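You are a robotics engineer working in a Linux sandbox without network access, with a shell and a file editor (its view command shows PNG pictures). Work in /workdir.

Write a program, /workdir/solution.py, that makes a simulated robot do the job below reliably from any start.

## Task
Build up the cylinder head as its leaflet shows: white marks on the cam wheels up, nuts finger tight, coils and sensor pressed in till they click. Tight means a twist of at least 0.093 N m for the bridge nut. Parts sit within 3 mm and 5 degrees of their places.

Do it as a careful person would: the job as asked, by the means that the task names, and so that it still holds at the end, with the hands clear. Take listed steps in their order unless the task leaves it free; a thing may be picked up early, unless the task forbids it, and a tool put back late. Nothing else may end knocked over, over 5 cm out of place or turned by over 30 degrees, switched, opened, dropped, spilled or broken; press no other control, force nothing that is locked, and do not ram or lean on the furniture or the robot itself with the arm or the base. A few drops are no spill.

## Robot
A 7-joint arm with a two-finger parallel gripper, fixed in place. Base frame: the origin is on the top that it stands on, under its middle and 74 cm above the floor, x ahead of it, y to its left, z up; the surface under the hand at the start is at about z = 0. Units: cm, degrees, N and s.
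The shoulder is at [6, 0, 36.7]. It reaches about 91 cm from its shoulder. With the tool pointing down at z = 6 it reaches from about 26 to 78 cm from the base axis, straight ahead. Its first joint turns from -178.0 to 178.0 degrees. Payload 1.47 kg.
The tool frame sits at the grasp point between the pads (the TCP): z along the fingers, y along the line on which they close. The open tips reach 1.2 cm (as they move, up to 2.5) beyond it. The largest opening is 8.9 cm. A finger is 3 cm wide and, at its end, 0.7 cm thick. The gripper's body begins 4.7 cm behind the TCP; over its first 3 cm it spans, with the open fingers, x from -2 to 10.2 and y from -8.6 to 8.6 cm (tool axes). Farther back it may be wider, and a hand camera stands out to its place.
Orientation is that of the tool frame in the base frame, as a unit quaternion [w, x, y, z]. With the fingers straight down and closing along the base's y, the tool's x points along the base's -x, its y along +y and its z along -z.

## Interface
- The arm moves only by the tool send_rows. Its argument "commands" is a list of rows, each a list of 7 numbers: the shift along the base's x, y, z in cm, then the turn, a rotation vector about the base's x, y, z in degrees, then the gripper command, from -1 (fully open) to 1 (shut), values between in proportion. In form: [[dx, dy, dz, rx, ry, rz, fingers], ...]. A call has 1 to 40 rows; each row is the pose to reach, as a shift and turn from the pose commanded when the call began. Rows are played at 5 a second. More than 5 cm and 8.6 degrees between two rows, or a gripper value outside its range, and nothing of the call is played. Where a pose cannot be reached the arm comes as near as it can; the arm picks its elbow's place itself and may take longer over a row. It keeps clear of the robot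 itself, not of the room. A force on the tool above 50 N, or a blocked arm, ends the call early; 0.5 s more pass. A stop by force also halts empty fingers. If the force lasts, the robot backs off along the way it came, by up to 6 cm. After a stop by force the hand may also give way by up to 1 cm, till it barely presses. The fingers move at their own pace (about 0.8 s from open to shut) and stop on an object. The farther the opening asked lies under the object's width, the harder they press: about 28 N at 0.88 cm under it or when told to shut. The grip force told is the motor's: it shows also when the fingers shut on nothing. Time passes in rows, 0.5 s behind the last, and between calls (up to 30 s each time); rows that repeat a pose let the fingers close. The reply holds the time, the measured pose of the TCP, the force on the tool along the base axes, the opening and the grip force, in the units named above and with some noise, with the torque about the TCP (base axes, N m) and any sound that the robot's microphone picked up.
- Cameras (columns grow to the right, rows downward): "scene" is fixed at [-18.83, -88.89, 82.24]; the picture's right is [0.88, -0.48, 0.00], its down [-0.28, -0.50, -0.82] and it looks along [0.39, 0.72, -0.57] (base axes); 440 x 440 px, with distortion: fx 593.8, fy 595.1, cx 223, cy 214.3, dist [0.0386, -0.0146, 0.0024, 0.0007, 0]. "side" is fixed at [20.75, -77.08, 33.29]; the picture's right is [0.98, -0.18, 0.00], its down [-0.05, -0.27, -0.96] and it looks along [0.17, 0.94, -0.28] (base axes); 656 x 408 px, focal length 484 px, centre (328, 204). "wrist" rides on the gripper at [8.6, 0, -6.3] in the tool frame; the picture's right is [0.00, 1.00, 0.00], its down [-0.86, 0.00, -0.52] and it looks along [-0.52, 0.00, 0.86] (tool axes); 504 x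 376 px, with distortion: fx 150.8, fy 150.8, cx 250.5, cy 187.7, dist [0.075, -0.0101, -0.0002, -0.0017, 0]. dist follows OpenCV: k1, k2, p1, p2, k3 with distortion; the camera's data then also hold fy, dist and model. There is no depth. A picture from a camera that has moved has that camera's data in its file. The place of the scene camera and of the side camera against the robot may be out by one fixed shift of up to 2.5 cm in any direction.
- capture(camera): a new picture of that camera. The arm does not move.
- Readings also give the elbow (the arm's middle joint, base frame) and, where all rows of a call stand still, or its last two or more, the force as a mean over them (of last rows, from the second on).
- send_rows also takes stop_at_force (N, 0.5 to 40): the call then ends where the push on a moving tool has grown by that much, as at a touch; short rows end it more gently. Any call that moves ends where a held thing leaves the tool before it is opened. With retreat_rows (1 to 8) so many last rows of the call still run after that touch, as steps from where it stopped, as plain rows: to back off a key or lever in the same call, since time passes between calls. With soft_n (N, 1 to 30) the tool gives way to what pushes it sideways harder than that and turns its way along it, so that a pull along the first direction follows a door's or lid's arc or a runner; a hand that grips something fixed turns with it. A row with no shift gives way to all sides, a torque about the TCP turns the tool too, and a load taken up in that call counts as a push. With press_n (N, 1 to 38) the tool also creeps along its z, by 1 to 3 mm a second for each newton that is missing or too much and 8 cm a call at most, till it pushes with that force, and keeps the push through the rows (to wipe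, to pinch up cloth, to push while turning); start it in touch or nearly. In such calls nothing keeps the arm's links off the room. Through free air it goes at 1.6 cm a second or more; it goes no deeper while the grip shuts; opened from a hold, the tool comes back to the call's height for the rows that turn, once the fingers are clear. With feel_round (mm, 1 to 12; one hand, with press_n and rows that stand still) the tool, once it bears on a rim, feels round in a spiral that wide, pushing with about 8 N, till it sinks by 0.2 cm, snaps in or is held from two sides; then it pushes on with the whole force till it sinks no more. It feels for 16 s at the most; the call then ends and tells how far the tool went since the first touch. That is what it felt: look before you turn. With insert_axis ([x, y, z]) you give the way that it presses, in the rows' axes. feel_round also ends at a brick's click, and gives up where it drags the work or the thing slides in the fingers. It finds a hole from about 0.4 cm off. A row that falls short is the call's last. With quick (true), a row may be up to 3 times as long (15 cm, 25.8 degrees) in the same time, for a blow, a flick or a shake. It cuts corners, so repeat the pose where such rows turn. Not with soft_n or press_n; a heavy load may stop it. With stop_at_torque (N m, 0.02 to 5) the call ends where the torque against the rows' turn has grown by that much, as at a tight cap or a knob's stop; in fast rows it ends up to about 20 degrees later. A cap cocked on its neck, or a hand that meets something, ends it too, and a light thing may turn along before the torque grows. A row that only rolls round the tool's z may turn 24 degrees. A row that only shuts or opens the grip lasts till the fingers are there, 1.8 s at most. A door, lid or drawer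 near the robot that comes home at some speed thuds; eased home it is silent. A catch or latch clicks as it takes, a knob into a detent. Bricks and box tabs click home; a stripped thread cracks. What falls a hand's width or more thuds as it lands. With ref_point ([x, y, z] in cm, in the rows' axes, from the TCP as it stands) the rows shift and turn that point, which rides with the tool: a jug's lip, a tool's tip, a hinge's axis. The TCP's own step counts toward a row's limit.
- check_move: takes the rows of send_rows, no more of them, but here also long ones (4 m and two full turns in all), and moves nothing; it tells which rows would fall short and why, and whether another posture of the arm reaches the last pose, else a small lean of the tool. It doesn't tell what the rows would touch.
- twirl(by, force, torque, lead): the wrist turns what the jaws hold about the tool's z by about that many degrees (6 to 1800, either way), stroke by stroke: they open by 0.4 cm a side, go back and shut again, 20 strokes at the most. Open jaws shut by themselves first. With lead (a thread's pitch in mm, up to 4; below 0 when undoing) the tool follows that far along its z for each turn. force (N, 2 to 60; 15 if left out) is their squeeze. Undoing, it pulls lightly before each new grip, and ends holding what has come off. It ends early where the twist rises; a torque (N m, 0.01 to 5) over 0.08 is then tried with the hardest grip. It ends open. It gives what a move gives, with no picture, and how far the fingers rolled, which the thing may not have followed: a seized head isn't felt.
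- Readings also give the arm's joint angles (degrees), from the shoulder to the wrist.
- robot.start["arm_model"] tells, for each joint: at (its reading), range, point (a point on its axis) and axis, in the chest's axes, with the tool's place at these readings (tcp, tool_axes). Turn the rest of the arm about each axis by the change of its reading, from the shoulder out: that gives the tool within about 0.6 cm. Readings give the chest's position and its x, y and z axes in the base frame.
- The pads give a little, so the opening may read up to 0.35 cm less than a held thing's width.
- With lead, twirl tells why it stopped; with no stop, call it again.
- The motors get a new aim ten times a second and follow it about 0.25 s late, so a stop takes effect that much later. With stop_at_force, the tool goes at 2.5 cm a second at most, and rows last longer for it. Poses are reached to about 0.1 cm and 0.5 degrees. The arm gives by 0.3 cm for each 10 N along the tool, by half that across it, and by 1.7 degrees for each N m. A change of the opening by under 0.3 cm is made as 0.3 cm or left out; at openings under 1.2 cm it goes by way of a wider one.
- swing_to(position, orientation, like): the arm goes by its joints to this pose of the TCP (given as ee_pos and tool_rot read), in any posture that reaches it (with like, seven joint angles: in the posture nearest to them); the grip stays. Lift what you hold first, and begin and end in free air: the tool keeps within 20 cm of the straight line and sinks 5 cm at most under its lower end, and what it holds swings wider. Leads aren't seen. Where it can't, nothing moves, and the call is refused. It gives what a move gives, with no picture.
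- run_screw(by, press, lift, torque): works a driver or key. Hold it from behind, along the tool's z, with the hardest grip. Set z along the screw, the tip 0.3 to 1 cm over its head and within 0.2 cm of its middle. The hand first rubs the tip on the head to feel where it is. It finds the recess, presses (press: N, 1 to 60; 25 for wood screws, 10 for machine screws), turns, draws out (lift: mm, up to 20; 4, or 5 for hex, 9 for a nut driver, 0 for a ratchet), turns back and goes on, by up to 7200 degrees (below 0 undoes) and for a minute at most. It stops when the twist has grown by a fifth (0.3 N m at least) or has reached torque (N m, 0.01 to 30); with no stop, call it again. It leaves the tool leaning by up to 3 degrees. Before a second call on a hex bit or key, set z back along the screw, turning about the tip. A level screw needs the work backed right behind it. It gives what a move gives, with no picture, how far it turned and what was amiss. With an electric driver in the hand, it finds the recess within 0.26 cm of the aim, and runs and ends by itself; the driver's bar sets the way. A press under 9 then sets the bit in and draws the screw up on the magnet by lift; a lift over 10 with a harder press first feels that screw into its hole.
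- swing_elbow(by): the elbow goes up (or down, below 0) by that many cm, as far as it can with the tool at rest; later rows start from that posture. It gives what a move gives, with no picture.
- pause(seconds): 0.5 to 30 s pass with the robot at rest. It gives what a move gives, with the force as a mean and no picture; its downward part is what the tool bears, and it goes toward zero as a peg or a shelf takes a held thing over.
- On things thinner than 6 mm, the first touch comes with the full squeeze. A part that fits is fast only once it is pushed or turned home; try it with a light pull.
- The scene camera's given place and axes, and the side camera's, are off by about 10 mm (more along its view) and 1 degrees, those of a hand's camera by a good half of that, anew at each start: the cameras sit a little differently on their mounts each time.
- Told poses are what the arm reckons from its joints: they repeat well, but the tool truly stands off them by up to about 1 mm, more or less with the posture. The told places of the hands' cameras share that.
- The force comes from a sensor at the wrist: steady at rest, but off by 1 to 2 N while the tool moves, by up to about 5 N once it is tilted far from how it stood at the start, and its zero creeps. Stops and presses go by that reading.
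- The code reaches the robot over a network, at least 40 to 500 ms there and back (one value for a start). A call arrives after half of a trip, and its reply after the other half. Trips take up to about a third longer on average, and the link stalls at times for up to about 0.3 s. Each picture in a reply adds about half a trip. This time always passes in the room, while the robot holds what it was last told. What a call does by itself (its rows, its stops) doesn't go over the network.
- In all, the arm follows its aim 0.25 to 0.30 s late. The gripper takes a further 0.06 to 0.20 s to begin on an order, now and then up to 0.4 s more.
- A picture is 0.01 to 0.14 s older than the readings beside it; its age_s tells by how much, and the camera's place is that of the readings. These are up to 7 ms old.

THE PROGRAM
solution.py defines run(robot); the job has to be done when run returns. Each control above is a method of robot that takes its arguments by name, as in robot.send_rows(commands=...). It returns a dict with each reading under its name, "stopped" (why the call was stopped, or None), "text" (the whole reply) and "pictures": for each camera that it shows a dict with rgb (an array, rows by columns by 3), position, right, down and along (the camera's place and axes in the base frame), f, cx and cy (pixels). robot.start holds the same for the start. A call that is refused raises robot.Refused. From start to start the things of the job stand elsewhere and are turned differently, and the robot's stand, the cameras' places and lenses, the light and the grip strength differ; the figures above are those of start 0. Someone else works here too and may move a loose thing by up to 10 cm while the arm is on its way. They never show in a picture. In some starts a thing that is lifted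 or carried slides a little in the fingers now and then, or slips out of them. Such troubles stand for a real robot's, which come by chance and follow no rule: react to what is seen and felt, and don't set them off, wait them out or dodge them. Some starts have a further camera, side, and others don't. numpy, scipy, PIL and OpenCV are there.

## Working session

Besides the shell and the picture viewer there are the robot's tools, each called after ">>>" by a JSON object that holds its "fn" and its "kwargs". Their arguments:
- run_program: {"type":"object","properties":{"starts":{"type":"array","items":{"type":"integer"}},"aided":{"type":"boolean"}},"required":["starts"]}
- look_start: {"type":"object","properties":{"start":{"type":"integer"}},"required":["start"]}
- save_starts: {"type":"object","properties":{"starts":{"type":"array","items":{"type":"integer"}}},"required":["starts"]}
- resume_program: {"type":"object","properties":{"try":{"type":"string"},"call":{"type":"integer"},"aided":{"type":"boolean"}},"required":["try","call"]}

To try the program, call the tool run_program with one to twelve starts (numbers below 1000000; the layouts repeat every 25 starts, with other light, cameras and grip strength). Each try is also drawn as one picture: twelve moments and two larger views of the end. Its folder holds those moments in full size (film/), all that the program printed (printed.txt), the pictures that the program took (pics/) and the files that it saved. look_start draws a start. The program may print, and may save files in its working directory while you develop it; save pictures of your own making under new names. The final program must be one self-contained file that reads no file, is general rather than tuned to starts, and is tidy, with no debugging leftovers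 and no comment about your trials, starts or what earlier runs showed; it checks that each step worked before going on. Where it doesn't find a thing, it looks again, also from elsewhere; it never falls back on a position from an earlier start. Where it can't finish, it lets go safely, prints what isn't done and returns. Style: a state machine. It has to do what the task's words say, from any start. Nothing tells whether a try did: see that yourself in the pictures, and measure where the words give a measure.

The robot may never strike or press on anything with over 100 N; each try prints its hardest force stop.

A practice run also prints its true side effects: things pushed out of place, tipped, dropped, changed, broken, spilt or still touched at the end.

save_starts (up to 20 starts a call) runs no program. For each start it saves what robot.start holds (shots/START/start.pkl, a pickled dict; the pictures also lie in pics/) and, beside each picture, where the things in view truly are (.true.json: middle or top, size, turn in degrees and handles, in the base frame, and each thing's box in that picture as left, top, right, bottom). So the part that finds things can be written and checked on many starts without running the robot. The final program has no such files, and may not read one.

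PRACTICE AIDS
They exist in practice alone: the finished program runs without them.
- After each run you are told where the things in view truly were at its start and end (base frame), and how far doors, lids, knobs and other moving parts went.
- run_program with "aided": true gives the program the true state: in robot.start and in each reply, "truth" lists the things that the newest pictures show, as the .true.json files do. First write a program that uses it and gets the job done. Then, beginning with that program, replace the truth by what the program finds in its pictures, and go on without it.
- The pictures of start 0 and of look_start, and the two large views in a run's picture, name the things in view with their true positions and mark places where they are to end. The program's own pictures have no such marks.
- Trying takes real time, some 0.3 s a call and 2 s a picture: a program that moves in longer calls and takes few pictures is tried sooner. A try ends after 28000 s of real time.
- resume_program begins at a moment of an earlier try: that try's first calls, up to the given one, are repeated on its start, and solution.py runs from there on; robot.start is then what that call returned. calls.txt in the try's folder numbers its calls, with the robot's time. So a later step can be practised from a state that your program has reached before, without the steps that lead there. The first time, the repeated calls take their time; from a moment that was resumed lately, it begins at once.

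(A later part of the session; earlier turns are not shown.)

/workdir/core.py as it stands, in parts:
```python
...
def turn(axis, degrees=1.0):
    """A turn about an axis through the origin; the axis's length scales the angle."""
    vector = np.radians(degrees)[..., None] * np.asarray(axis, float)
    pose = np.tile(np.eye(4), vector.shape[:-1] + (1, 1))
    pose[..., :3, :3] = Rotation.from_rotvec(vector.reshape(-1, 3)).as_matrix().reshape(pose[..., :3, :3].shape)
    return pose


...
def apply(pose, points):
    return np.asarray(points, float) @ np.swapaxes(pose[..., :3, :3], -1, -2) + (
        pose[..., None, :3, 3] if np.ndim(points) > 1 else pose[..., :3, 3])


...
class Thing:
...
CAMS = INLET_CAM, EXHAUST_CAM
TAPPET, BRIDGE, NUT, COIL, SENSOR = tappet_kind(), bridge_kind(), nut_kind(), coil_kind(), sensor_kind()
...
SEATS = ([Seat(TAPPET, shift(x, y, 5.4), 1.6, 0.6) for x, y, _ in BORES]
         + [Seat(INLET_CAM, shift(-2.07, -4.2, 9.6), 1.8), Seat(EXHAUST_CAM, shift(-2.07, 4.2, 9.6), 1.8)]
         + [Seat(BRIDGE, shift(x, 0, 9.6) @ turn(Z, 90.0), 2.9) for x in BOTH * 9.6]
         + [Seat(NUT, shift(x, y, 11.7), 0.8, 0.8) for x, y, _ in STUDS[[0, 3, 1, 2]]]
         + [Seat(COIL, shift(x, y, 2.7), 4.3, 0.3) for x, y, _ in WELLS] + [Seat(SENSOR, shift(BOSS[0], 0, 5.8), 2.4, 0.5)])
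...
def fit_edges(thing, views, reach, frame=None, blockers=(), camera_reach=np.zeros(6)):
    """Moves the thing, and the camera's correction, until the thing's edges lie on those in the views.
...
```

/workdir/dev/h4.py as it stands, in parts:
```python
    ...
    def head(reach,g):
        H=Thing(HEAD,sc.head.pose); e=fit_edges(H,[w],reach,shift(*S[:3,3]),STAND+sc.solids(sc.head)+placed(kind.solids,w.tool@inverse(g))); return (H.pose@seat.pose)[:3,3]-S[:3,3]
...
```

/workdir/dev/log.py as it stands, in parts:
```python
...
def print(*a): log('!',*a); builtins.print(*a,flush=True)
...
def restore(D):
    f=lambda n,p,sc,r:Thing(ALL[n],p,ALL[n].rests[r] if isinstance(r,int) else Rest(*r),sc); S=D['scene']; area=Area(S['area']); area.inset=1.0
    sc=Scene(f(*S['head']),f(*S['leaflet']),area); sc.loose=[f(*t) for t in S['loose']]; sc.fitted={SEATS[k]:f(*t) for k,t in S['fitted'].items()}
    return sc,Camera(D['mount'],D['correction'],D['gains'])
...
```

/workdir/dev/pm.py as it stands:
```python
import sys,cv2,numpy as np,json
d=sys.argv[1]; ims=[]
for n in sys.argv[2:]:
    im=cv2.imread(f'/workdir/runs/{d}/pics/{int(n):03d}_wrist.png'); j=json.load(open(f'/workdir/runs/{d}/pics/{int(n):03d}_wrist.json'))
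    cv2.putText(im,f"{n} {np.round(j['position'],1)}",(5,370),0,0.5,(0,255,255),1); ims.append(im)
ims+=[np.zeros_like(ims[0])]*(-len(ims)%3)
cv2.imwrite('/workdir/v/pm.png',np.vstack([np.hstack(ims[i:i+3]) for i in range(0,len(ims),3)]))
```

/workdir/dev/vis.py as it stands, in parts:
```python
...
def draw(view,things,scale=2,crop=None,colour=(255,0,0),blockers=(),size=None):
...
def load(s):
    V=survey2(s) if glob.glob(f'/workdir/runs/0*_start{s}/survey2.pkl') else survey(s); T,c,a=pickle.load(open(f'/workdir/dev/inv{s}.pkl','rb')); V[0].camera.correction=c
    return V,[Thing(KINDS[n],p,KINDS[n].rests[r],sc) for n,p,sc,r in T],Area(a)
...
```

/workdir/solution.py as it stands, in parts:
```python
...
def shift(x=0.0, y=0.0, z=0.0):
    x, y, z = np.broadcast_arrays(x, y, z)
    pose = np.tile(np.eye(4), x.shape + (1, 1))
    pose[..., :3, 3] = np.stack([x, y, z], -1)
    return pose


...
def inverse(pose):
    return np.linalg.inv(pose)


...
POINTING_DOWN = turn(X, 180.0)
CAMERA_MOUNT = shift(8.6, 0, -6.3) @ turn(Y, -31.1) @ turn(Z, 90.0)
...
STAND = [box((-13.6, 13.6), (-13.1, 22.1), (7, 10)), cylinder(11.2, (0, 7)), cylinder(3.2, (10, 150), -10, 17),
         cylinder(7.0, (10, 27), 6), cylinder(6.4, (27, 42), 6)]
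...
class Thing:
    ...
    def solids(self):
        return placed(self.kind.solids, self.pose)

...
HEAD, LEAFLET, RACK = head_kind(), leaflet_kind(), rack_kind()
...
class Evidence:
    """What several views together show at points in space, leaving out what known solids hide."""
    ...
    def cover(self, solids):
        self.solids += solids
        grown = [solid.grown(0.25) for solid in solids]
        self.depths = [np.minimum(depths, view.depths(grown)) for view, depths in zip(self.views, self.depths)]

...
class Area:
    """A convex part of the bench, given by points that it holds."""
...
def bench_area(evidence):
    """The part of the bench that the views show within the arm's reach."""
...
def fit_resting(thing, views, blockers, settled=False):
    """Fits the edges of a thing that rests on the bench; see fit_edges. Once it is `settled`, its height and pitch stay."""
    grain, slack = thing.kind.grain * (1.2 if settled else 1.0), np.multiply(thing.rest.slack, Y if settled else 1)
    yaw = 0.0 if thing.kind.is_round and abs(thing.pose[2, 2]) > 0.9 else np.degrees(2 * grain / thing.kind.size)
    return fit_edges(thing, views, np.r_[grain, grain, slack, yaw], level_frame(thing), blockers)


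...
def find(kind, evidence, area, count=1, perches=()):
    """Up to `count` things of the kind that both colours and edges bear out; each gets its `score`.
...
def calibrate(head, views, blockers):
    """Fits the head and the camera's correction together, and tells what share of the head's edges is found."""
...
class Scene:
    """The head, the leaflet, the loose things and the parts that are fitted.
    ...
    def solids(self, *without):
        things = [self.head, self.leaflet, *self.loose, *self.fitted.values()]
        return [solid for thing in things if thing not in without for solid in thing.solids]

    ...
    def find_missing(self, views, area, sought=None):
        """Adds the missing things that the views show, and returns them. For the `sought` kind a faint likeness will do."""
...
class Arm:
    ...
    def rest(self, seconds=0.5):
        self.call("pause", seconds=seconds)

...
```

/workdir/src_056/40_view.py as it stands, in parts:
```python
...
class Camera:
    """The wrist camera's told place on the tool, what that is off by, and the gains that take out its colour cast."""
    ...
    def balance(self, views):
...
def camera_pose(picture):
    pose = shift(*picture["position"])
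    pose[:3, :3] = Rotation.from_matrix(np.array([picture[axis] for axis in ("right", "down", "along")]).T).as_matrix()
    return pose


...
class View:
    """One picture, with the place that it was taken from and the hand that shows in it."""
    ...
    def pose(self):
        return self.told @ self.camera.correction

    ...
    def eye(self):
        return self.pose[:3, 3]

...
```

```bash
cd /workdir && cat > dev/lp.py <<'E'
import glob,json,os,sys,numpy as np
run=sys.argv[1]; a,b=int(sys.argv[2]),int(sys.argv[3]) if len(sys.argv)>3 else None
N=sorted(int(os.path.basename(f).split('_')[0]) for f in glob.glob(f'/workdir/runs/{run}/pics/*_wrist.png'))
C=[l.split() for l in open(f'/workdir/runs/{run}/calls.txt') if l.split()[-1]=='capture']
print(len(N),len(C))
for n,c in list(zip(N[1:],C))[a:b]:
    j=json.load(open(f'/workdir/runs/{run}/pics/{n:03d}_wrist.json')); e=np.array(j['position']); al=np.array(j['along'])
    if e[2]<26: print(n,'c'+c[0],c[1][:-2]+'s',*e.round().astype(int),end=' | ')
E
python3 dev/lp.py 056_start349 -75; echo; python3 dev/lp.py 056_start356 60 175
```

```text
235 234
1071 c1006 1457s 34 36 23 | 1091 c1026 1489s 23 47 21 | 1102 c1037 1505s 6 35 13 | 1112 c1047 1516s 6 35 10 | 1118 c1052 1521s 6 41 20 | 1127 c1061 1529s 37 18 24 | 1146 c1080 1559s 23 47 21 | 1159 c1093 1580s 55 -26 12 | 1169 c1103 1592s 55 -26 9 | 1174 c1108 1597s 55 -26 19 | 1185 c1118 1608s 13 40 23 | 1279 c1210 1829s 20 27 19 | 1287 c1218 1840s 25 35 19 | 1295 c1226 1853s 22 47 20 | 1312 c1242 1872s 18 47 17 | 1324 c1254 1887s 23 47 21 | 1336 c1266 1906s 15 -30 12 | 1346 c1276 1918s 15 -30 9 | 1351 c1281 1923s 15 -30 19 | 1360 c1290 1934s 32 25 23 | 1458 c1386 2157s 23 48 21 | 1474 c1402 2176s 27 49 17 | 1487 c1414 2191s 22 47 21 | 1503 c1430 2210s 18 47 17 | 1515 c1442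 2224s 23 47 21 | 1527 c1454 2243s 49 -25 12 | 1537 c1464 2254s 49 -25 9 | 1542 c1469 2259s 49 -25 19 | 1571 c1498 2301s 47 -16 10 | 1581 c1507 2315s 39 -15 11 | 1590 c1516 2330s 46 -21 11 | 1598 c1524 2346s 52 -15 11 | 1606 c1532 2360s 46 -8 11 | 1616 c1542 2377s 49 -5 12 | 1624 c1550 2393s 59 -5 10 | 1632 c1558 2406s 48 1 8 | 1640 c1566 2420s 50 -13 7 | 1653 c1578 2438s 28 -2 12 | 1663 c1588 2450s 28 -2 9 | 1668 c1593 2455s 28 -2 19 | 1677 c1602 2465s 28 44 23 | 1774 c1698 2688s 33 30 19 | 1783 c1706 2698s 38 37 19 | 1791 c1714 2711s 22 47 21 | 1831 c1754 2787s 49 -7 12 | 1840 c1763 2803s 59 -5 11 | 1849 c1772 2817s 48 1 8 | 1857 c1780 2831s 50 -15 8 | 1868 c1790 2848s 48 -3 12 | 
198 197
355 c317 450s 34 14 24 | 365 c326 463s 42 0 13 | 375 c336 475s 41 0 10 | 381 c341 480s 41 0 20 | 386 c346 487s 32 -1 21 | 390 c350 491s 32 -1 18 | 410 c369 518s 32 1 14 | 418 c377 531s 39 8 14 | 431 c389 551s 7 -31 13 | 442 c399 563s 7 -31 10 | 447 c404 568s 7 -31 20 | 457 c413 581s 21 -5 26 | 461 c417 587s 22 -5 18 | 484 c439 617s 24 -3 14 | 494 c448 632s 30 4 14 | 501 c455 643s 30 -19 21 | 505 c459 651s 28 -17 8 | 516 c469 663s 27 -16 5 | 521 c474 668s 27 -16 15 | 526 c479 673s 32 15 21 | 530 c483 679s 32 15 13 | 543 c495 694s 32 19 21 | 552 c504 709s 4 32 13 | 562 c514 721s 4 32 10 | 567 c519 727s 4 32 20 | 576 c527 736s 26 19 20 | 595 c546 763s 24 33 21 | 612 c562 782s 24 33 17 | 624 c574 797s 24 33 20 | 641 c590 816s 24 33 17 | 653 c602 831s 24 33 20 | 665 c614 850s 54 38 13 | 676 c624 861s 54 38 10 | 681 c629 867s 54 38 20 | 687 c635 875s 33 23 26 | 691 c639 881s 33 23 20 | 704 c651 898s 33 23 26 | 711 c658 908s 28 33 20 | 727 c674 928s 32 33 17 | 739 c686 943s 28 33 21 | 756 c702 963s 24 33 17 | 768 c714 978s 28 33 20 | 780 c725 996s 23 54 12 | 790 c735 1007s 23 54 9 | 821 c765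 1052s 17 47 17 | 829 c773 1065s 11 38 12 | 837 c781 1080s 27 42 12 | 845 c789 1092s 23 57 12 | 853 c797 1106s 7 53 12 | 861 c804 1117s 50 27 24 | 865 c808 1125s 48 27 10 | 875 c818 1137s 48 27 7 | 880 c823 1142s 50 27 23 | 886 c829 1150s 30 53 8 | 905 c847 1176s 28 47 12 | 915 c857 1188s 28 47 9 | 920 c862 1193s 28 47 19 | 928 c870 1200s 37 19 22 | 952 c893 1231s 37 19 23 | 975 c916 1261s 37 19 23 | 997 c937 1293s 28 47 11 | 1015 c955 1318s 28 47 12 | 1025 c965 1330s 28 47 9 | 1030 c970 1335s 28 47 19 | 1038 c978 1343s 37 19 23 | 1062 c1001 1385s 37 20 22 | 1085 c1024 1429s 37 19 23 | 1101 c1039 1466s 37 20 26 | 1107 c1045 1474s 28 47 11 | 1125 c1063 1498s 28 47 12 | 1135 c1073 1510s 28 47 9 | 1140 c1078 1515s 28 47 19 | 1148 c1086 1522s 37 20 22 | 1164 c1101 1559s 37 20 26 | 1172 c1109 1565s 37 20 23 | 1187 c1124 1588s 37 19 26 | 1195 c1132 1594s 37 20 23 | 1217 c1153 1638s 28 47 11 | 1235 c1171 1663s 28 47 12 | 1245 c1181 1674s 28 47 9 | 1250 c1186 1680s 28 47 19 | 1254 c1190 1683s 37 20 26 | 
```

View /workdir/runs/056_start356/film.png

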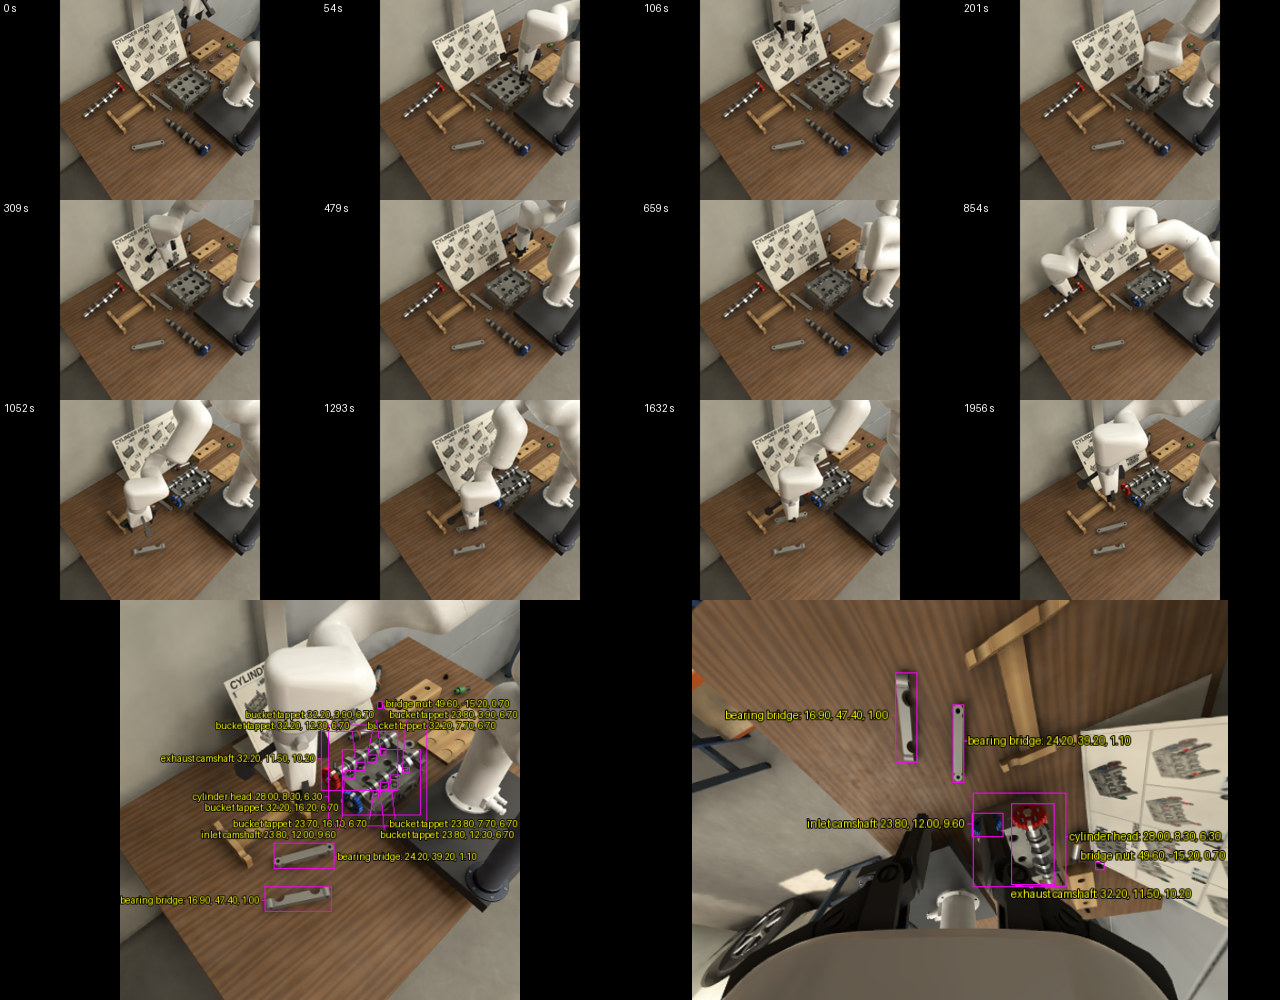

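```bash
cd /workdir && python3 dev/pm.py 056_start356 687 691 704 711 727 739 756 768 928; sed -n '635,715p' runs/056_start356/calls.txt | awk '{printf "%s:%s:%s ",$1,$2,$4}'
```

```text
635:875.9:capture 636:878.1:send_rows 637:880.1:send_rows 638:881.3:pause 639:881.4:capture 640:882.6:send_rows 641:883.7:pause 642:884.8:send_rows 643:885.9:pause 644:886.7:send_rows 645:887.8:pause 646:893.7:send_rows 647:895.2:send_rows 648:896.6:send_rows 649:897.7:send_rows 650:898.8:pause 651:898.9:capture 652:900.5:send_rows 653:902.5:swing_to 654:902.6:check_move 655:903.5:send_rows 656:907.5:send_rows 657:908.6:pause 658:908.8:capture 659:910.3:send_rows 660:911.1:send_rows 661:912.7:send_rows 662:914.4:swing_to 663:914.5:check_move 664:915.6:send_rows 665:919.5:send_rows 666:920.4:send_rows 667:921.5:pause 668:922.4:send_rows 669:923.5:pause 670:924.4:send_rows 671:925.5:pause 672:927.5:send_rows 673:928.6:pause 674:928.7:capture 675:929.6:send_rows 676:930.8:pause 677:932.0:send_rows 678:933.5:send_rows 679:934.4:send_rows 680:935.8:send_rows 681:937.5:swing_to 682:937.6:check_move 683:938.7:send_rows 684:942.6:send_rows 685:943.7:pause 686:943.8:capture 687:945.3:send_rows 688:946.2:send_rows 689:947.5:send_rows 690:949.0:swing_to 691:949.1:check_move 692:950.0:send_rows 693:954.1:send_rows 694:955.0:send_rows 695:956.0:pause 696:956.9:send_rows 697:958.0:pause 698:958.9:send_rows 699:960.0:pause 700:962.0:send_rows 701:963.1:pause 702:963.2:capture 703:964.2:send_rows 704:965.3:pause 705:966.8:send_rows 706:968.4:send_rows 707:969.3:send_rows 708:970.8:send_rows 709:972.2:swing_to 710:972.4:check_move 711:973.2:send_rows 712:977.3:send_rows 713:978.4:pause 714:978.5:capture 715:980.2:send_rows 
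```

View /workdir/v/pm.png

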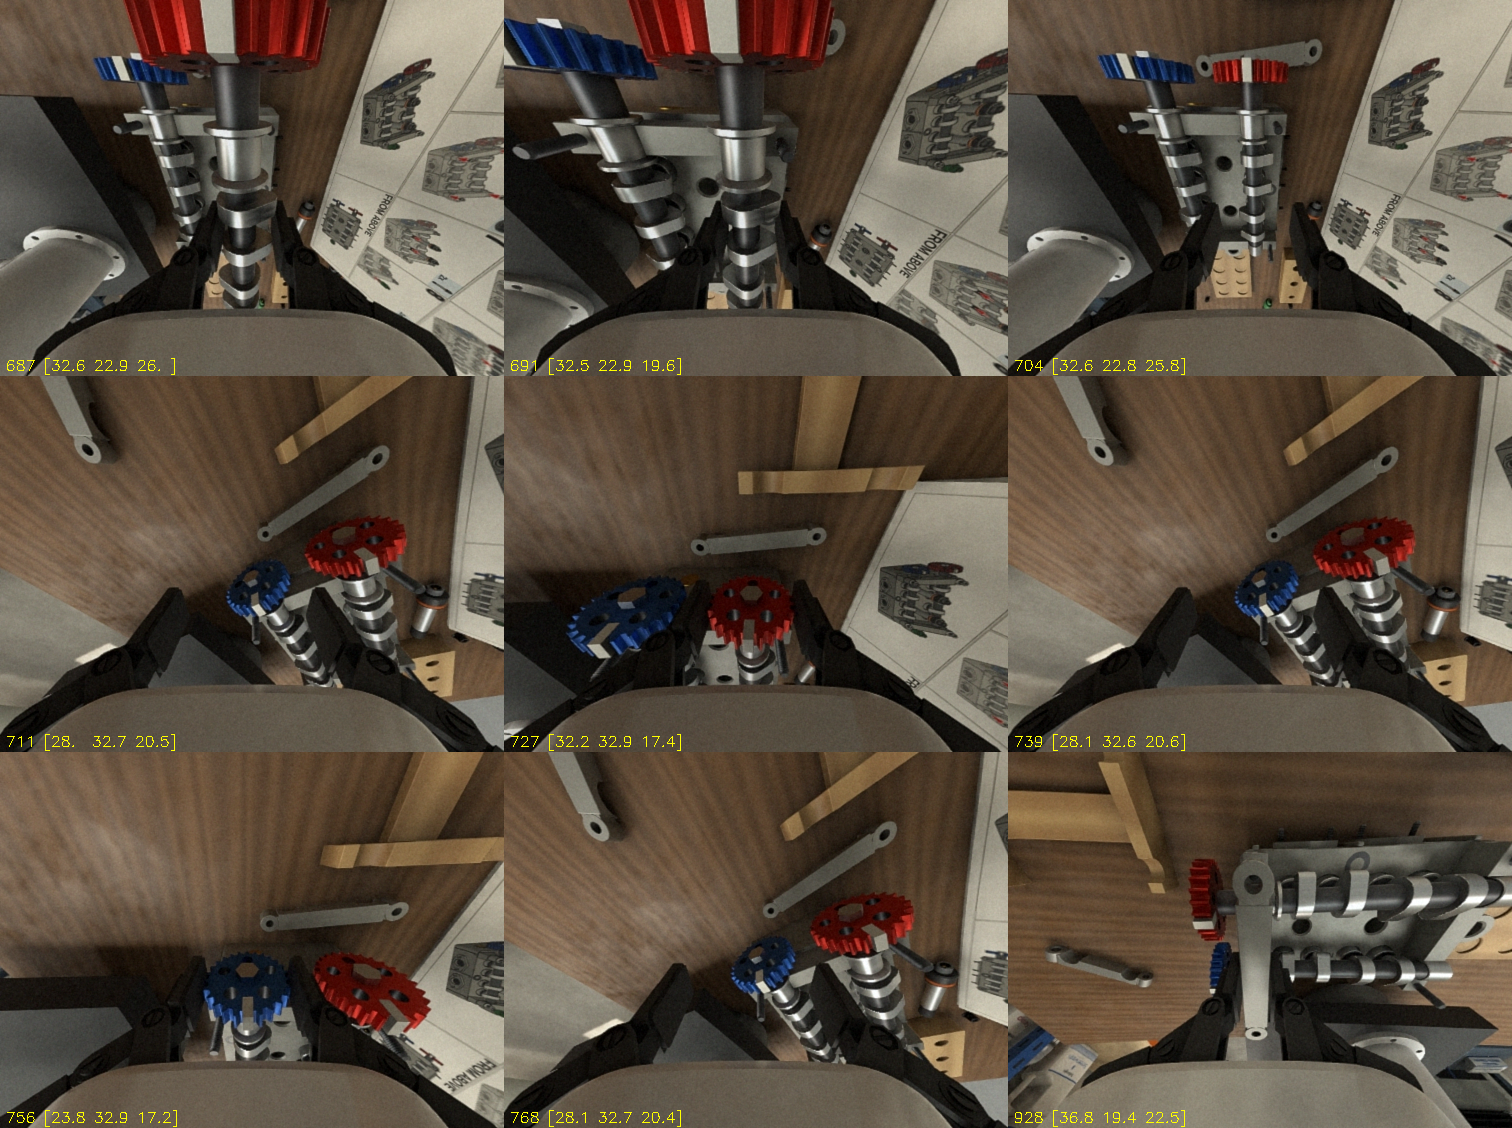

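```bash
cd /workdir && cat src/50_fit.py; for d in runs/049_start* runs/050_start* runs/047_start* ; do [ -f $d/log.txt ] && awk '/plan (8|9) /{f=1} /plan (1[0-9]|[0-7]) /{f=0} f&&/lowered|felt round|check/{printf "%s | ", $0} END{print ""}' $d/log.txt | sed 's/  */ /g' | cut -c1-330; done | head -30
```

```text
# ---------------------------------------------------------------------------------------------------------
# Measuring a thing's pose by its edges
# ---------------------------------------------------------------------------------------------------------

EDGE_STEP = 0.5
CLEAR_EDGE = 0.07


def nudge(values):
    """The pose that shifts by the first three values and turns by the last three."""
    return moved(turn(values[..., 3:]), values[..., :3])


def edges_in_sight(view, thing, blockers):
    """Points on those of the thing's edges that the view shows, and the edges' directions, in the thing's frame."""
    kind, eye = thing.kind, apply(inverse(thing.pose), view.eye)
    outlines = [*kind.outlines, *kind.flanks] if abs(thing.pose[2, 2]) < 0.8 else kind.outlines
    points, ways = (np.concatenate(both) for both in zip(*[solid.edges(eye, 0.55 * kind.grain) for solid in outlines]))
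    shown = np.flatnonzero(view.sees(apply(thing.pose, points), blockers))
    shown = shown[~hidden(eye, points[shown], [solid.grown(-0.02) for solid in kind.solids])]
    return points[shown], ways[shown]


def edge_profiles(view, pose, points, ways, frame, span):
    """For each edge point: the picture's contrast across that edge, to `span` pixels either way, and the
    pixels by which the point moves across it for nudges of the thing (in `frame`) and of the camera."""
    points, ways, axes = apply(pose, points), ways @ pose[:3, :3].T, view.pose[:3, :3]
    local = view.local(points)
    pixels = view.pixels(local)
    slope = np.stack([(view.pixels(local + 0.01 * axis) - pixels) / 0.01 for axis in np.eye(3)], -1)
    along = unit(np.einsum("nij,nj->ni", slope, ways @ axes))
    across = along[:, ::-1] * [1, -1]
    offsets = np.arange(-span - EDGE_STEP, span + 1.5 * EDGE_STEP, EDGE_STEP)
    spots = (pixels[:, None, None] + offsets[:, None, None] * across[:, None, None]
             + np.array([-1.0, 0, 1])[:, None] * along[:, None, None])
    colours = sample(view.rgb, spots).mean(2)
    contrast = length(colours[:, 2:] - colours[:, :-2]) / (colours[:, 1:-1].mean((1, 2))[:, None] + 40) / np.sqrt(3)
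    pull = np.einsum("ni,nij->nj", across, slope)
    push = pull @ axes.T @ frame[:3, :3]
    levers = apply(inverse(frame), points)
    return contrast, np.c_[push, np.radians(np.cross(levers, push)), -pull, -np.radians(np.cross(local, pull))]


def best_nudge(contrast, motion, span):
    """The nudge, in units of its reach, that lays most edge points on contrast: a search that narrows down."""
    strength = contrast ** 2 / (contrast ** 2 + CLEAR_EDGE ** 2)
    strength = (strength - strength.mean(1, keepdims=True)).astype(np.float32)
    random = np.random.default_rng(0)
    best = np.zeros((1, motion.shape[1]))
    for width, blur in ((0.55, 2.0), (0.25, 1.5), (0.12, 1.0), (0.05, 0.7), (0.02, 0.7)):
        tries = np.r_[best, np.clip(best[random.integers(len(best), size=400)]
                                    + width * random.normal(size=(400, motion.shape[1])), -1.2, 1.2)]
        columns = np.clip(np.rint((tries @ motion.T + span) / EDGE_STEP), 0, strength.shape[1] - 1).astype(int)
        scores = cv2.GaussianBlur(strength, (9, 1), blur)[np.arange(len(strength)), columns].mean(1)
        best = tries[np.argsort(0.01 * np.sum(tries ** 2, 1) - scores)[:8]]
    return best[0]


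def nearest_edges(contrast, span):
    """For each profile, the offset in pixels of the clear edge nearest its middle, and how clear that is (0 to 1)."""
    before, middle, after = contrast[:, :-2], contrast[:, 1:-1], contrast[:, 2:]
    offsets = np.arange(1, contrast.shape[1] - 1) * EDGE_STEP - span
    offsets = offsets + EDGE_STEP * 0.5 * (after - before) / np.maximum(2 * middle - before - after, 1e-6)
    strength = np.where((middle >= before) & (middle > after), middle ** 2 / (middle ** 2 + CLEAR_EDGE ** 2), 0)
    chosen = np.arange(len(contrast)), np.argmax(strength / (1 + (offsets / 1.2) ** 2), 1)
    return np.clip(offsets[chosen], -span, span), strength[chosen]


def fit_edges(thing, views, reach, frame=None, blockers=(), camera_reach=np.zeros(6)):
    """Moves the thing, and the camera's correction, until the thing's edges lie on those in the views.

    `reach` tells how far the thing may be off along and about the axes of `frame` (by default the base axes at
    its middle). Returns the share of its edges that are then found, or None if too little of it is in sight.
    """
    frame = shift(*thing.middle) if frame is None else frame
    reach, camera = np.r_[reach, camera_reach].astype(float), views[0].camera
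    free, done, first_pose = reach > 0, np.zeros(12), thing.pose
    for turn_number, span in enumerate((10, 2.5, 2.5, 2.5, 2.5)):
        if turn_number < 2:
            seen = [(view, edges_in_sight(view, thing, blockers)) for view in views]
            if sum(len(points) for _, (points, _) in seen) < 12:
                thing.pose = first_pose
                return None
        profiles = [edge_profiles(view, thing.pose, *edges, frame, span) for view, edges in seen if len(edges[0])]
        contrast, motion = (np.concatenate(both) for both in zip(*profiles))
        motion, step = (motion * reach)[:, free], np.zeros(12)
        offsets, strength = nearest_edges(contrast, span)
        if span == 10 and free.any():
            thinned = slice(None, None, len(contrast) // 600 + 1)
            step[free] = best_nudge(contrast[thinned], motion[thinned], span)
        elif free.any():
            for _ in range(4):
                weights = strength / (1 + ((offsets - motion @ step[free]) / 0.5) ** 2) / 0.6 ** 2
                step[free] = np.linalg.solve(motion.T * weights @ motion + np.eye(free.sum()),
                                             motion.T * weights @ offsets - done[free])
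        done += step
        thing.pose = frame @ nudge((step * reach)[:6]) @ inverse(frame) @ thing.pose
        camera.correction = camera.correction @ nudge((step * reach)[6:])
    return float(np.mean(strength * (np.abs(offsets - motion @ step[free]) < 0.9)))


def pad_frame(tool):
    """A frame between the pads: y along the line on which they close, z as nearly straight down as they let a part slide."""
    return tool @ shift(z=1.5) @ turn(Y, np.degrees(np.arctan2(-tool[2, 0], -tool[2, 2])))


def pose_as_gripped(thing, view, blockers):
    """A part's pose once the fingers have shut on it, which may have pushed it aside."""
    sway = 0.0 if thing.kind.size < 2.5 else 1.5
    fit_edges(thing, [view], [0.08, 0.25, 0, sway, 0, sway], pad_frame(view.tool), blockers)
    return thing.pose


def seen_in_fingers(thing, view):
    """A held part, scored by its edges. It counts as having slid only where that explains the view clearly better."""
    kind, frame, slid = thing.kind, pad_frame(view.tool), Thing(thing.kind, thing.pose)
    steady = fit_edges(Thing(kind, thing.pose), [view], [0.05, 0.05, 0, 0, 0, 0], frame) or 0.0
    edges = fit_edges(slid, [view], [0.2, 0.08, 0.9, 1.0, min(1.5 * kind.size, 10), 0.5], frame) or 0.0
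    if kind in CAMS:
        edges = fit_edges(slid, [view], [0.2, 0.3, 0.3, 8, 2, 1], slid.pose) or 0.0
    return replace(slid, score=edges) if edges > max(1.3 * steady + 0.05, 0.35) else replace(thing, score=steady)
 lowered True 0.17 [1.50 1.60 -5.90] 2.00 | check 1 0.68 [0.07 -0.02 0.01] -0.12 | lowered True 0.03 [1.40 0.30 -5.50] 3.80 | check 1 0.63 [-0.03 0.01 0.03] 2.55 | 
 lowered True 0.15 [0.30 0.00 -5.80] 2.01 | check 1 0.66 [-0.09 -0.03 0.05] 2.10 | lowered True 0.20 [0.80 -1.10 -5.10] 2.01 | check 1 0.68 [-0.07 0.04 0.09] -4.33 | 
 lowered True 0.10 [-1.50 -1.10 -6.10] 3.84 | check 1 0.62 [-0.20 -0.02 0.19] -2.75 | lowered True 0.06 [-0.70 -0.80 -5.40] 3.84 | check 1 0.62 [0.06 0.04 -0.01] -0.48 | 
 lowered True 0.18 [2.10 0.90 -5.20] 3.85 | check 1 0.62 [-0.08 0.01 0.08] -0.95 | lowered True 0.20 [2.50 1.00 -5.40] 3.80 | check 1 0.61 [-0.04 0.03 0.07] 0.65 | 
 lowered True 0.15 [1.40 -1.20 -5.50] 1.99 | check 1 0.62 [-0.03 -0.01 0.01] -0.05 | lowered True 0.10 [1.30 -0.90 -5.40] 3.84 | check 1 0.58 [-0.04 0.04 -0.00] 0.53 | check 2 0.54 [-0.05 0.05 0.11] 0.24 | 
 lowered True 0.07 [-1.10 -0.20 -6.80] 3.85 | check 1 0.57 [-0.08 -0.03 0.02] 0.54 | check 2 0.44 [-0.10 0.04 0.09] 1.14 | lowered True 0.06 [-0.10 0.20 -6.20] 3.85 | check 1 0.60 [-0.06 0.05 0.06] -0.95 | check 2 0.48 [-0.03 0.06 0.12] -1.77 | 
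 lowered True 0.24 [3.10 3.50 -7.40] 3.84 | check 1 0.57 [-0.06 -0.03 0.19] -1.86 | check 2 0.56 [0.09 -0.00 0.10] -0.27 | lowered True 0.04 [2.10 0.90 -6.40] 3.84 | check 1 0.60 [-0.02 0.03 0.01] 1.23 | check 2 0.54 [-0.01 0.05 0.09] 1.44 | 
 lowered True 0.08 [1.00 0.30 -4.40] 2.00 | check 1 0.70 [-0.01 0.00 0.04] -0.25 | lowered True 0.07 [0.10 -0.50 -6.00] 3.80 | check 1 0.68 [-0.05 -0.01 0.03] 0.37 | 
 lowered True 0.15 [0.00 1.80 -7.80] 3.84 | check 1 0.57 [-0.13 -0.02 0.23] 3.08 | check 2 0.60 [0.04 -0.02 0.08] 4.01 | lowered True -0.03 [1.20 -0.30 -7.00] 3.79 | check 1 0.58 [-0.03 0.01 -0.00] 1.33 | check 2 0.55 [-0.02 0.02 0.08] 1.29 | 
 lowered True 0.10 [0.70 -0.80 -5.20] 3.84 | check 1 0.60 [0.03 -0.05 0.04] -0.00 | lowered True 0.30 [0.10 -0.50 -6.20] 3.80 | check 1 0.65 [0.04 -0.04 0.05] 5.05 | 
 lowered True 0.19 [-1.30 -0.90 -3.50] 2.00 | check 1 0.72 [0.04 -0.04 0.07] 1.68 | lowered True 0.09 [-0.30 0.20 -5.90] 3.83 | check 1 0.70 [0.01 0.02 0.04] 1.36 | 
 lowered True 0.07 [-0.30 0.20 -5.10] 2.00 | check 1 0.58 [0.03 -0.02 0.09] 2.58 | check 2 0.49 [0.00 0.00 0.08] 1.78 | lowered True 0.23 [0.50 -0.40 -5.80] 3.74 | check 1 0.58 [-0.10 0.07 0.13] -1.39 | check 2 0.50 [-0.08 0.06 0.12] -1.82 | 

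 lowered True 0.11 [1.00 -0.10 -6.30] 3.81 | check 1 0.54 [-0.04 0.02 0.05] -1.42 | check 2 0.45 [0.01 0.05 0.06] -0.44 | lowered True 0.17 [3.20 3.20 -5.60] 3.84 | check 1 0.59 [0.02 0.02 0.05] 1.88 | check 2 0.49 [0.06 0.05 0.11] 2.31 | 
 lowered True 0.13 [0.30 0.10 -6.00] 3.81 | check 1 0.71 [-0.09 -0.02 0.04] -0.28 | lowered True 0.19 [0.10 0.30 -6.90] 3.83 | check 1 0.76 [0.00 0.02 0.08] 3.45 | 
 lowered True 0.17 [3.60 0.50 -4.70] 3.80 | check 1 0.67 [0.01 0.01 0.06] -0.53 | lowered True 0.26 [3.70 -0.30 -5.40] 2.00 | check 1 0.65 [-0.09 0.10 0.07] 1.37 | 
 lowered True 0.06 [0.60 0.00 -6.30] 3.84 | check 1 0.60 [0.04 -0.03 0.00] 0.82 | lowered True 0.14 [0.40 0.00 -6.50] 3.84 | check 1 0.64 [-0.10 0.02 0.07] 0.93 | 
 lowered True 0.21 [-0.40 0.20 -5.80] 3.80 | check 1 0.70 [0.05 -0.04 0.03] 4.64 | lowered True 0.22 [2.20 -0.30 -6.00] 2.00 | check 1 0.67 [0.06 0.07 0.08] -1.50 | 
 lowered True 0.11 [0.60 -0.50 -6.10] 3.81 | check 1 0.63 [-0.02 -0.02 0.01] -0.53 | lowered True 0.12 [1.40 -0.80 -5.70] 3.84 | check 1 0.64 [-0.05 0.04 0.02] -1.43 | 
 lowered True 0.11 [-0.70 1.90 -5.90] 3.84 | check 1 0.71 [-0.25 -0.02 0.20] -0.80 | lowered True 0.01 [-0.70 1.80 -6.10] 3.84 | check 1 0.71 [-0.09 0.02 0.06] 1.92 | 
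 lowered True 0.19 [0.40 1.00 -6.90] 3.80 | check 1 0.61 [0.07 -0.04 -0.01] 2.90 | lowered True 0.05 [0.90 -0.30 -5.70] 3.80 | check 1 0.59 [-0.06 0.05 0.06] 0.08 | check 2 0.54 [-0.06 0.05 0.08] 0.01 | 
 lowered True 0.23 [1.10 -0.50 -7.70] 3.85 | check 1 0.69 [-0.07 -0.04 0.05] 1.30 | lowered True 0.20 [1.10 0.80 -7.10] 3.85 | check 1 0.73 [0.02 0.03 0.08] 3.21 | 
 lowered True 0.10 [0.10 0.50 -6.80] 3.80 | check 1 0.64 [-0.01 -0.00 0.05] -1.97 | lowered True 0.17 [1.00 -0.40 -5.80] 3.80 | check 1 0.62 [-0.08 0.05 0.04] 5.70 | 
 lowered True 0.09 [0.00 -0.40 -5.20] 3.84 | check 1 0.64 [-0.06 -0.03 0.03] 0.46 | lowered True 0.03 [1.30 -0.30 -5.90] 3.79 | check 1 0.61 [-0.11 0.03 0.07] 2.11 | 
 lowered True 0.01 [-0.70 0.90 -4.80] 3.84 | check 1 0.70 [-0.09 0.00 0.05] 1.55 | 
```

```bash
cd /workdir/dev && export OMP_NUM_THREADS=1 && cat > recal.py <<'E'
from vis import *
import os
from PIL import Image
def files(run): return sorted(glob.glob(f'/workdir/runs/{run}/pics/*_wrist.json'),key=lambda f:int(f.split('/')[-1].split('_')[0]))[1:]
def load_pic(f,cam,gap=8.9):
    p=json.load(open(f)); p['rgb']=np.array(Image.open(f[:-5]+'.png').convert('RGB')); return View(p,cam,gap)
def num(run,n,cam,gap=8.9): return load_pic(f'/workdir/runs/{run}/pics/{n:03d}_wrist.json',cam,gap)
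def recal(run):
    out=f'/workdir/dev/recal_{run}.pkl'
    if os.path.exists(out): return pickle.load(open(out,'rb'))
    p=json.load(open(f'/workdir/runs/{run}/pics/000_wrist.json')); cam=Camera(inverse(shift(*np.array(START[run]))@POINTING_DOWN)@camera_pose(p)) if run in START else Camera(CAMERA_MOUNT)
    F=files(run); V=[load_pic(f,cam) for f in F[:27]]; V=[v for v in V if v.eye[2]>20][:26]
    cam.balance(V[:8]); ev=Evidence(V[:8],list(STAND)); area=bench_area(ev); lf=find(LEAFLET,ev,area); ev.cover(lf[0].solids); hd=find(HEAD,ev,area)
    sc=Scene(hd[0],lf[0],area); bl=STAND+lf[0].solids
    sc.head=(find(HEAD,Evidence(V[:16],list(bl)),Area([sc.head.middle],12)) or hd)[0]
    print('share',calibrate(sc.head,V[:16],bl),sc.head.pose[:2,3],cam.correction[:3,3])
    fit_resting(sc.leaflet,V[:16],STAND+sc.head.solids); sc.area=bench_area(Evidence(V[:16],STAND+sc.solids())); sc.find_missing(V,sc.area)
    f=lambda t:(t.kind.name,t.pose,t.score,(t.rest.pose,t.rest.slack,t.rest.enclosed) if t.rest else 0)
    D=dict(scene=dict(head=f(sc.head),leaflet=f(sc.leaflet),loose=[f(t) for t in sc.loose],fitted={},area=sc.area.hull.points[sc.area.hull.vertices]),mount=cam.mount,correction=cam.correction,gains=cam.gains,opening=8.9)
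    pickle.dump(D,open(out,'wb')); return D
START={}
if __name__=='__main__':
    for run in sys.argv[1:]:
        D=recal(run); print(run,[(t[0],t[1][:2,3].round()) for t in D['scene']['loose']])
E
cd /workdir && ./build.sh dev/log.py && cp final_056.py solution.py && cd dev && sed -n 1,60p ../src/40_view.py && (python3 recal.py 056_start356 056_start349 > r1.txt 2>&1 & python3 recal.py 056_start350 > r2.txt 2>&1; wait; cat r1.txt r2.txt)
```

```text
3073 solution.py


# ---------------------------------------------------------------------------------------------------------
# Pictures of the wrist camera
# ---------------------------------------------------------------------------------------------------------

BENCH_COLOUR = np.array([1.27, 1.0, 0.79])


@dataclass
class Camera:
    """The wrist camera's told place on the tool, what that is off by, and the gains that take out its colour cast."""
    mount: np.ndarray
    correction: np.ndarray = field(default_factory=shift)
    gains: np.ndarray = field(default_factory=lambda: np.ones(3))

    def balance(self, views):
        colours = np.concatenate([view.rgb[:210:2, 100:400:2].reshape(-1, 3) for view in views]).astype(float)
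        self.gains = np.ones(3)
        for _ in range(2):
            red, _, blue = (colours * self.gains).T
            bench = np.median(colours[(red - blue) / (red + blue + 10) > 0.15], 0)
            self.gains = BENCH_COLOUR * bench[1] / bench


def camera_pose(picture):
    pose = shift(*picture["position"])
    pose[:3, :3] = Rotation.from_matrix(np.array([picture[axis] for axis in ("right", "down", "along")]).T).as_matrix()
    return pose


def sample(image, pixels):
    flat = pixels.reshape(-1, 2).astype(np.float32)
    rows = np.resize(flat, (len(flat) // 1024 + 1, 1024, 2))
    values = cv2.remap(image, rows, None, cv2.INTER_LINEAR, borderMode=cv2.BORDER_REPLICATE)
    return values.reshape(-1, *image.shape[2:])[:len(flat)].reshape(pixels.shape[:-1] + image.shape[2:])


def ramp(values, low, high):
    return np.clip((values - low) / (high - low), 0, 1)


def colour_maps(rgb, gains):
    """For each Colour, how surely each pixel shows it (0 to 255)."""
    red, green, blue = np.moveaxis(np.minimum(rgb * gains, 255 * gains.min()).astype(np.float32), -1, 0)
    red = np.where(rgb[..., 0] > 248, np.maximum(red, 1.75 * green - 0.75 * blue), red)
    warmth, redness = (red - blue) / (red + blue + 16), (red - green) / (red + green + 16)
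    greenness, yellowness = (green - np.maximum(red, blue)) / (green + 16), (green - blue) / (red + 16)
    wooden = ramp(warmth, 0.07, 0.13) * ramp(warmth, 0.5, 0.4)
    pine_hue = ramp(cv2.blur(red - green, (3, 3)) / cv2.blur(red - blue, (3, 3)).clip(1), 0.52, 0.47)
    bare = wooden * (1 - pine_hue)
    level = np.median(green[bare > 0.7]) if (bare > 0.7).sum() > 2000 else 100.0
    nearby = (cv2.blur(bare * green, (31, 31)) + 0.03 * level) / (cv2.blur(bare, (31, 31)) + 0.03)
    pine = wooden * pine_hue * ramp(green / level, 0.6, 0.9)
    grey = ramp(warmth, 0.12, 0.06) * ramp(warmth, -0.3, -0.2) * ramp(greenness, 0.2, 0.1)
    maps = {Colour.BENCH: wooden - pine, Colour.PINE: pine, Colour.GREY: grey,
            Colour.DARK: ramp(red / nearby, 0.85, 0.55),
            Colour.DULL: grey * ramp(green / nearby, 1.15, 0.8),
            Colour.WHITE: grey * ramp(green / level, 1.1, 1.45),
            Colour.RED: ramp(redness, 0.25, 0.38) * ramp(yellowness, 0.2, 0.12),
share 0.7314050033444542 [27.98  9.93] [ 0.34  1.   -0.44]
056_start356 [('tappet tray', array([ 25., -23.])), ('coil board', array([ 43., -23.])), ('camshaft rack', array([38., 41.])), ('inlet camshaft', array([10., 30.])), ('exhaust camshaft', array([54., 48.])), ('coil', array([ 63., -29.])), ('coil', array([ 42., -10.])), ('sensor', array([ 35., -43.])), ('bridge', array([33., 25.])), ('bridge', array([18., 46.])), ('tappet', array([ 35., -19.])), ('tappet', array([38., -8.])), ('tappet', array([ 30., -39.])), ('tappet', array([43., 11.])), ('tappet', array([ 34., -27.])), ('tappet', array([ 15., -27.])), ('tappet', array([19., -9.])), ('tappet', array([43., 18.])), ('nut', array([ 44., -43.])), ('nut', array([ 50., -15.])), ('nut', array([ 15., -38.])), ('nut', array([31., -7.]))]
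share 0.7288443413985765 [27.08 25.33] [-0.01 -0.06  0.47]
056_start349 [('tappet tray', array([ 24., -13.])), ('coil board', array([ 42., -13.])), ('camshaft rack', array([38., 51.])), ('inlet camshaft', array([20., 58.])), ('exhaust camshaft', array([51., 63.])), ('coil', array([42.,  2.])), ('coil', array([46.,  2.])), ('sensor', array([ 47., -15.])), ('bridge', array([13., 50.])), ('bridge', array([ 4., 27.])), ('tappet', array([38.,  5.])), ('tappet', array([21.,  3.])), ('tappet', array([ 36., -30.])), ('tappet', array([ 35., -13.])), ('tappet', array([ 26., -31.])), ('tappet', array([ 35., -22.])), ('tappet', array([ 10., -28.])), ('tappet', array([44., 10.])), ('nut', array([29.,  7.])), ('nut', array([ 50., -19.])), ('nut', array([ 46., -33.])), ('nut', array([ 24., -30.]))]
share 0.6737325203406807 [27.97 19.92] [ 0.02 -0.35 -0.04]
056_start350 [('tappet tray', array([ 24., -13.])), ('coil board', array([ 43., -13.])), ('camshaft rack', array([35., 56.])), ('inlet camshaft', array([31., 57.])), ('exhaust camshaft', array([40., 59.])), ('coil', array([35.,  5.])), ('coil', array([ 56., -16.])), ('sensor', array([ 43., -30.])), ('bridge', array([15., 38.])), ('bridge', array([16., 50.])), ('tappet', array([57., -5.])), ('tappet', array([43.,  1.])), ('tappet', array([ 34., -16.])), ('tappet', array([29.,  2.])), ('tappet', array([34., -4.])), ('tappet', array([ 22., -33.])), ('tappet', array([ 28., -31.])), ('tappet', array([ 21., -22.])), ('nut', array([44., 19.])), ('nut', array([ 51., -17.])), ('nut', array([52., -6.])), ('nut', array([ 15., -24.]))]
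```

```bash
cd /workdir/dev && export OMP_NUM_THREADS=1 && cat > t356.py <<'E'
from recal import *
run='056_start356'; sc,cam=restore(recal(run)); sc.loose=[t for t in sc.loose if t.kind not in (TAPPET,*CAMS)]
for s in SEATS[:10]: sc.fitted[s]=Thing(s.kind,sc.head.pose@s.pose)
ims=[]
def fitcam(seat,views,sig=[0.35,0.08,0.1,8,1.6,0.3]):
    th=sc.fitted[seat]; fr=th.pose@shift(11.65); best=None
    for dx,p in ((0,0),(0.4,1.5),(-0.4,1.5)):
        t=Thing(th.kind,fr@shift(dx)@turn(Y,p)@inverse(fr)@th.pose)
        e=fit_edges(t,views,[0.15,0.08,0.06,8,0.5,0.2],fr,STAND+sc.solids(th))
        w=apply(inverse(th.pose)@t.pose,[-11.55,0,0]); print('   ',dx,p,e and round(e,2),w)
        if best is None or (e or 0)>best[0]: best=(e or 0,t)
    return best[1]
for n,gap in ((704,5.5),(711,8.9),(739,8.9),(768,8.9),(928,2)):
    v=num(run,n,cam,gap); print(n)
    T=[fitcam(s,[v]) for s in SEATS[8:10]]
    ims.append(draw(v,[sc.fitted[s] for s in SEATS[8:10]],crop=10,size=500)); ims.append(draw(v,T,crop=10,size=500,colour=(0,255,0)))
print('both'); [fitcam(s,[num(run,704,cam,5.5),num(run,711,cam)]) for s in SEATS[8:10]]
Image.fromarray(np.vstack([np.hstack(ims[0::2][:3]),np.hstack(ims[1::2][:3])])).save('../v/a.png')
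v=num(run,691,cam,3.8); v2=num(run,687,cam,3.8)
E
python3 t356.py
```

```text
704
    0 0 0.61 [-11.53   0.09   0.35]
    0.4 1.5 0.63 [-11.4   -0.11  -0.02]
    -0.4 1.5 0.48 [-11.7    0.26   0.78]
    0 0 0.64 [-11.54  -0.01   0.39]
    0.4 1.5 0.62 [-11.41  -0.06  -0.02]
    -0.4 1.5 0.59 [-11.63   0.01   0.58]
711
    0 0 0.67 [-11.59   0.04   0.35]
    0.4 1.5 0.69 [-11.58   0.05   0.38]
    -0.4 1.5 0.67 [-11.64   0.08   0.42]
    0 0 0.62 [-11.61  -0.03   0.32]
    0.4 1.5 0.61 [-11.52  -0.03   0.33]
    -0.4 1.5 0.6 [-11.65  -0.06   0.42]
739
    0 0 0.66 [-11.63   0.07   0.35]
    0.4 1.5 0.65 [-11.62   0.09   0.39]
    -0.4 1.5 0.67 [-11.72   0.11   0.45]
    0 0 0.62 [-11.64   0.01   0.31]
    0.4 1.5 0.6 [-11.57  -0.01   0.36]
    -0.4 1.5 0.62 [-11.68  -0.02   0.4 ]
768
    0 0 0.66 [-11.61   0.04   0.39]
    0.4 1.5 0.68 [-11.59   0.06   0.4 ]
    -0.4 1.5 0.66 [-11.67   0.08   0.45]
    0 0 0.62 [-11.63  -0.     0.37]
    0.4 1.5 0.61 [-11.55  -0.01   0.36]
    -0.4 1.5 0.61 [-11.68  -0.04   0.44]
928
    0 0 0.63 [-11.5    0.05   0.16]
    0.4 1.5 0.65 [-11.51   0.08   0.21]
    -0.4 1.5 0.59 [-11.52  -0.     0.31]
    0 0 0.34 [-11.46  -0.02   0.21]
    0.4 1.5 0.57 [-11.05   0.02   1.19]
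    -0.4 1.5 0.32 [-12.04   0.01   0.36]
both
    0 0 0.61 [-11.52   0.04   0.21]
    0.4 1.5 0.6 [-11.42  -0.01   0.22]
    -0.4 1.5 0.55 [-11.64   0.08   0.41]
    0 0 0.62 [-11.53  -0.02   0.29]
    0.4 1.5 0.61 [-11.52  -0.03   0.31]
    -0.4 1.5 0.61 [-11.56  -0.02   0.35]
```

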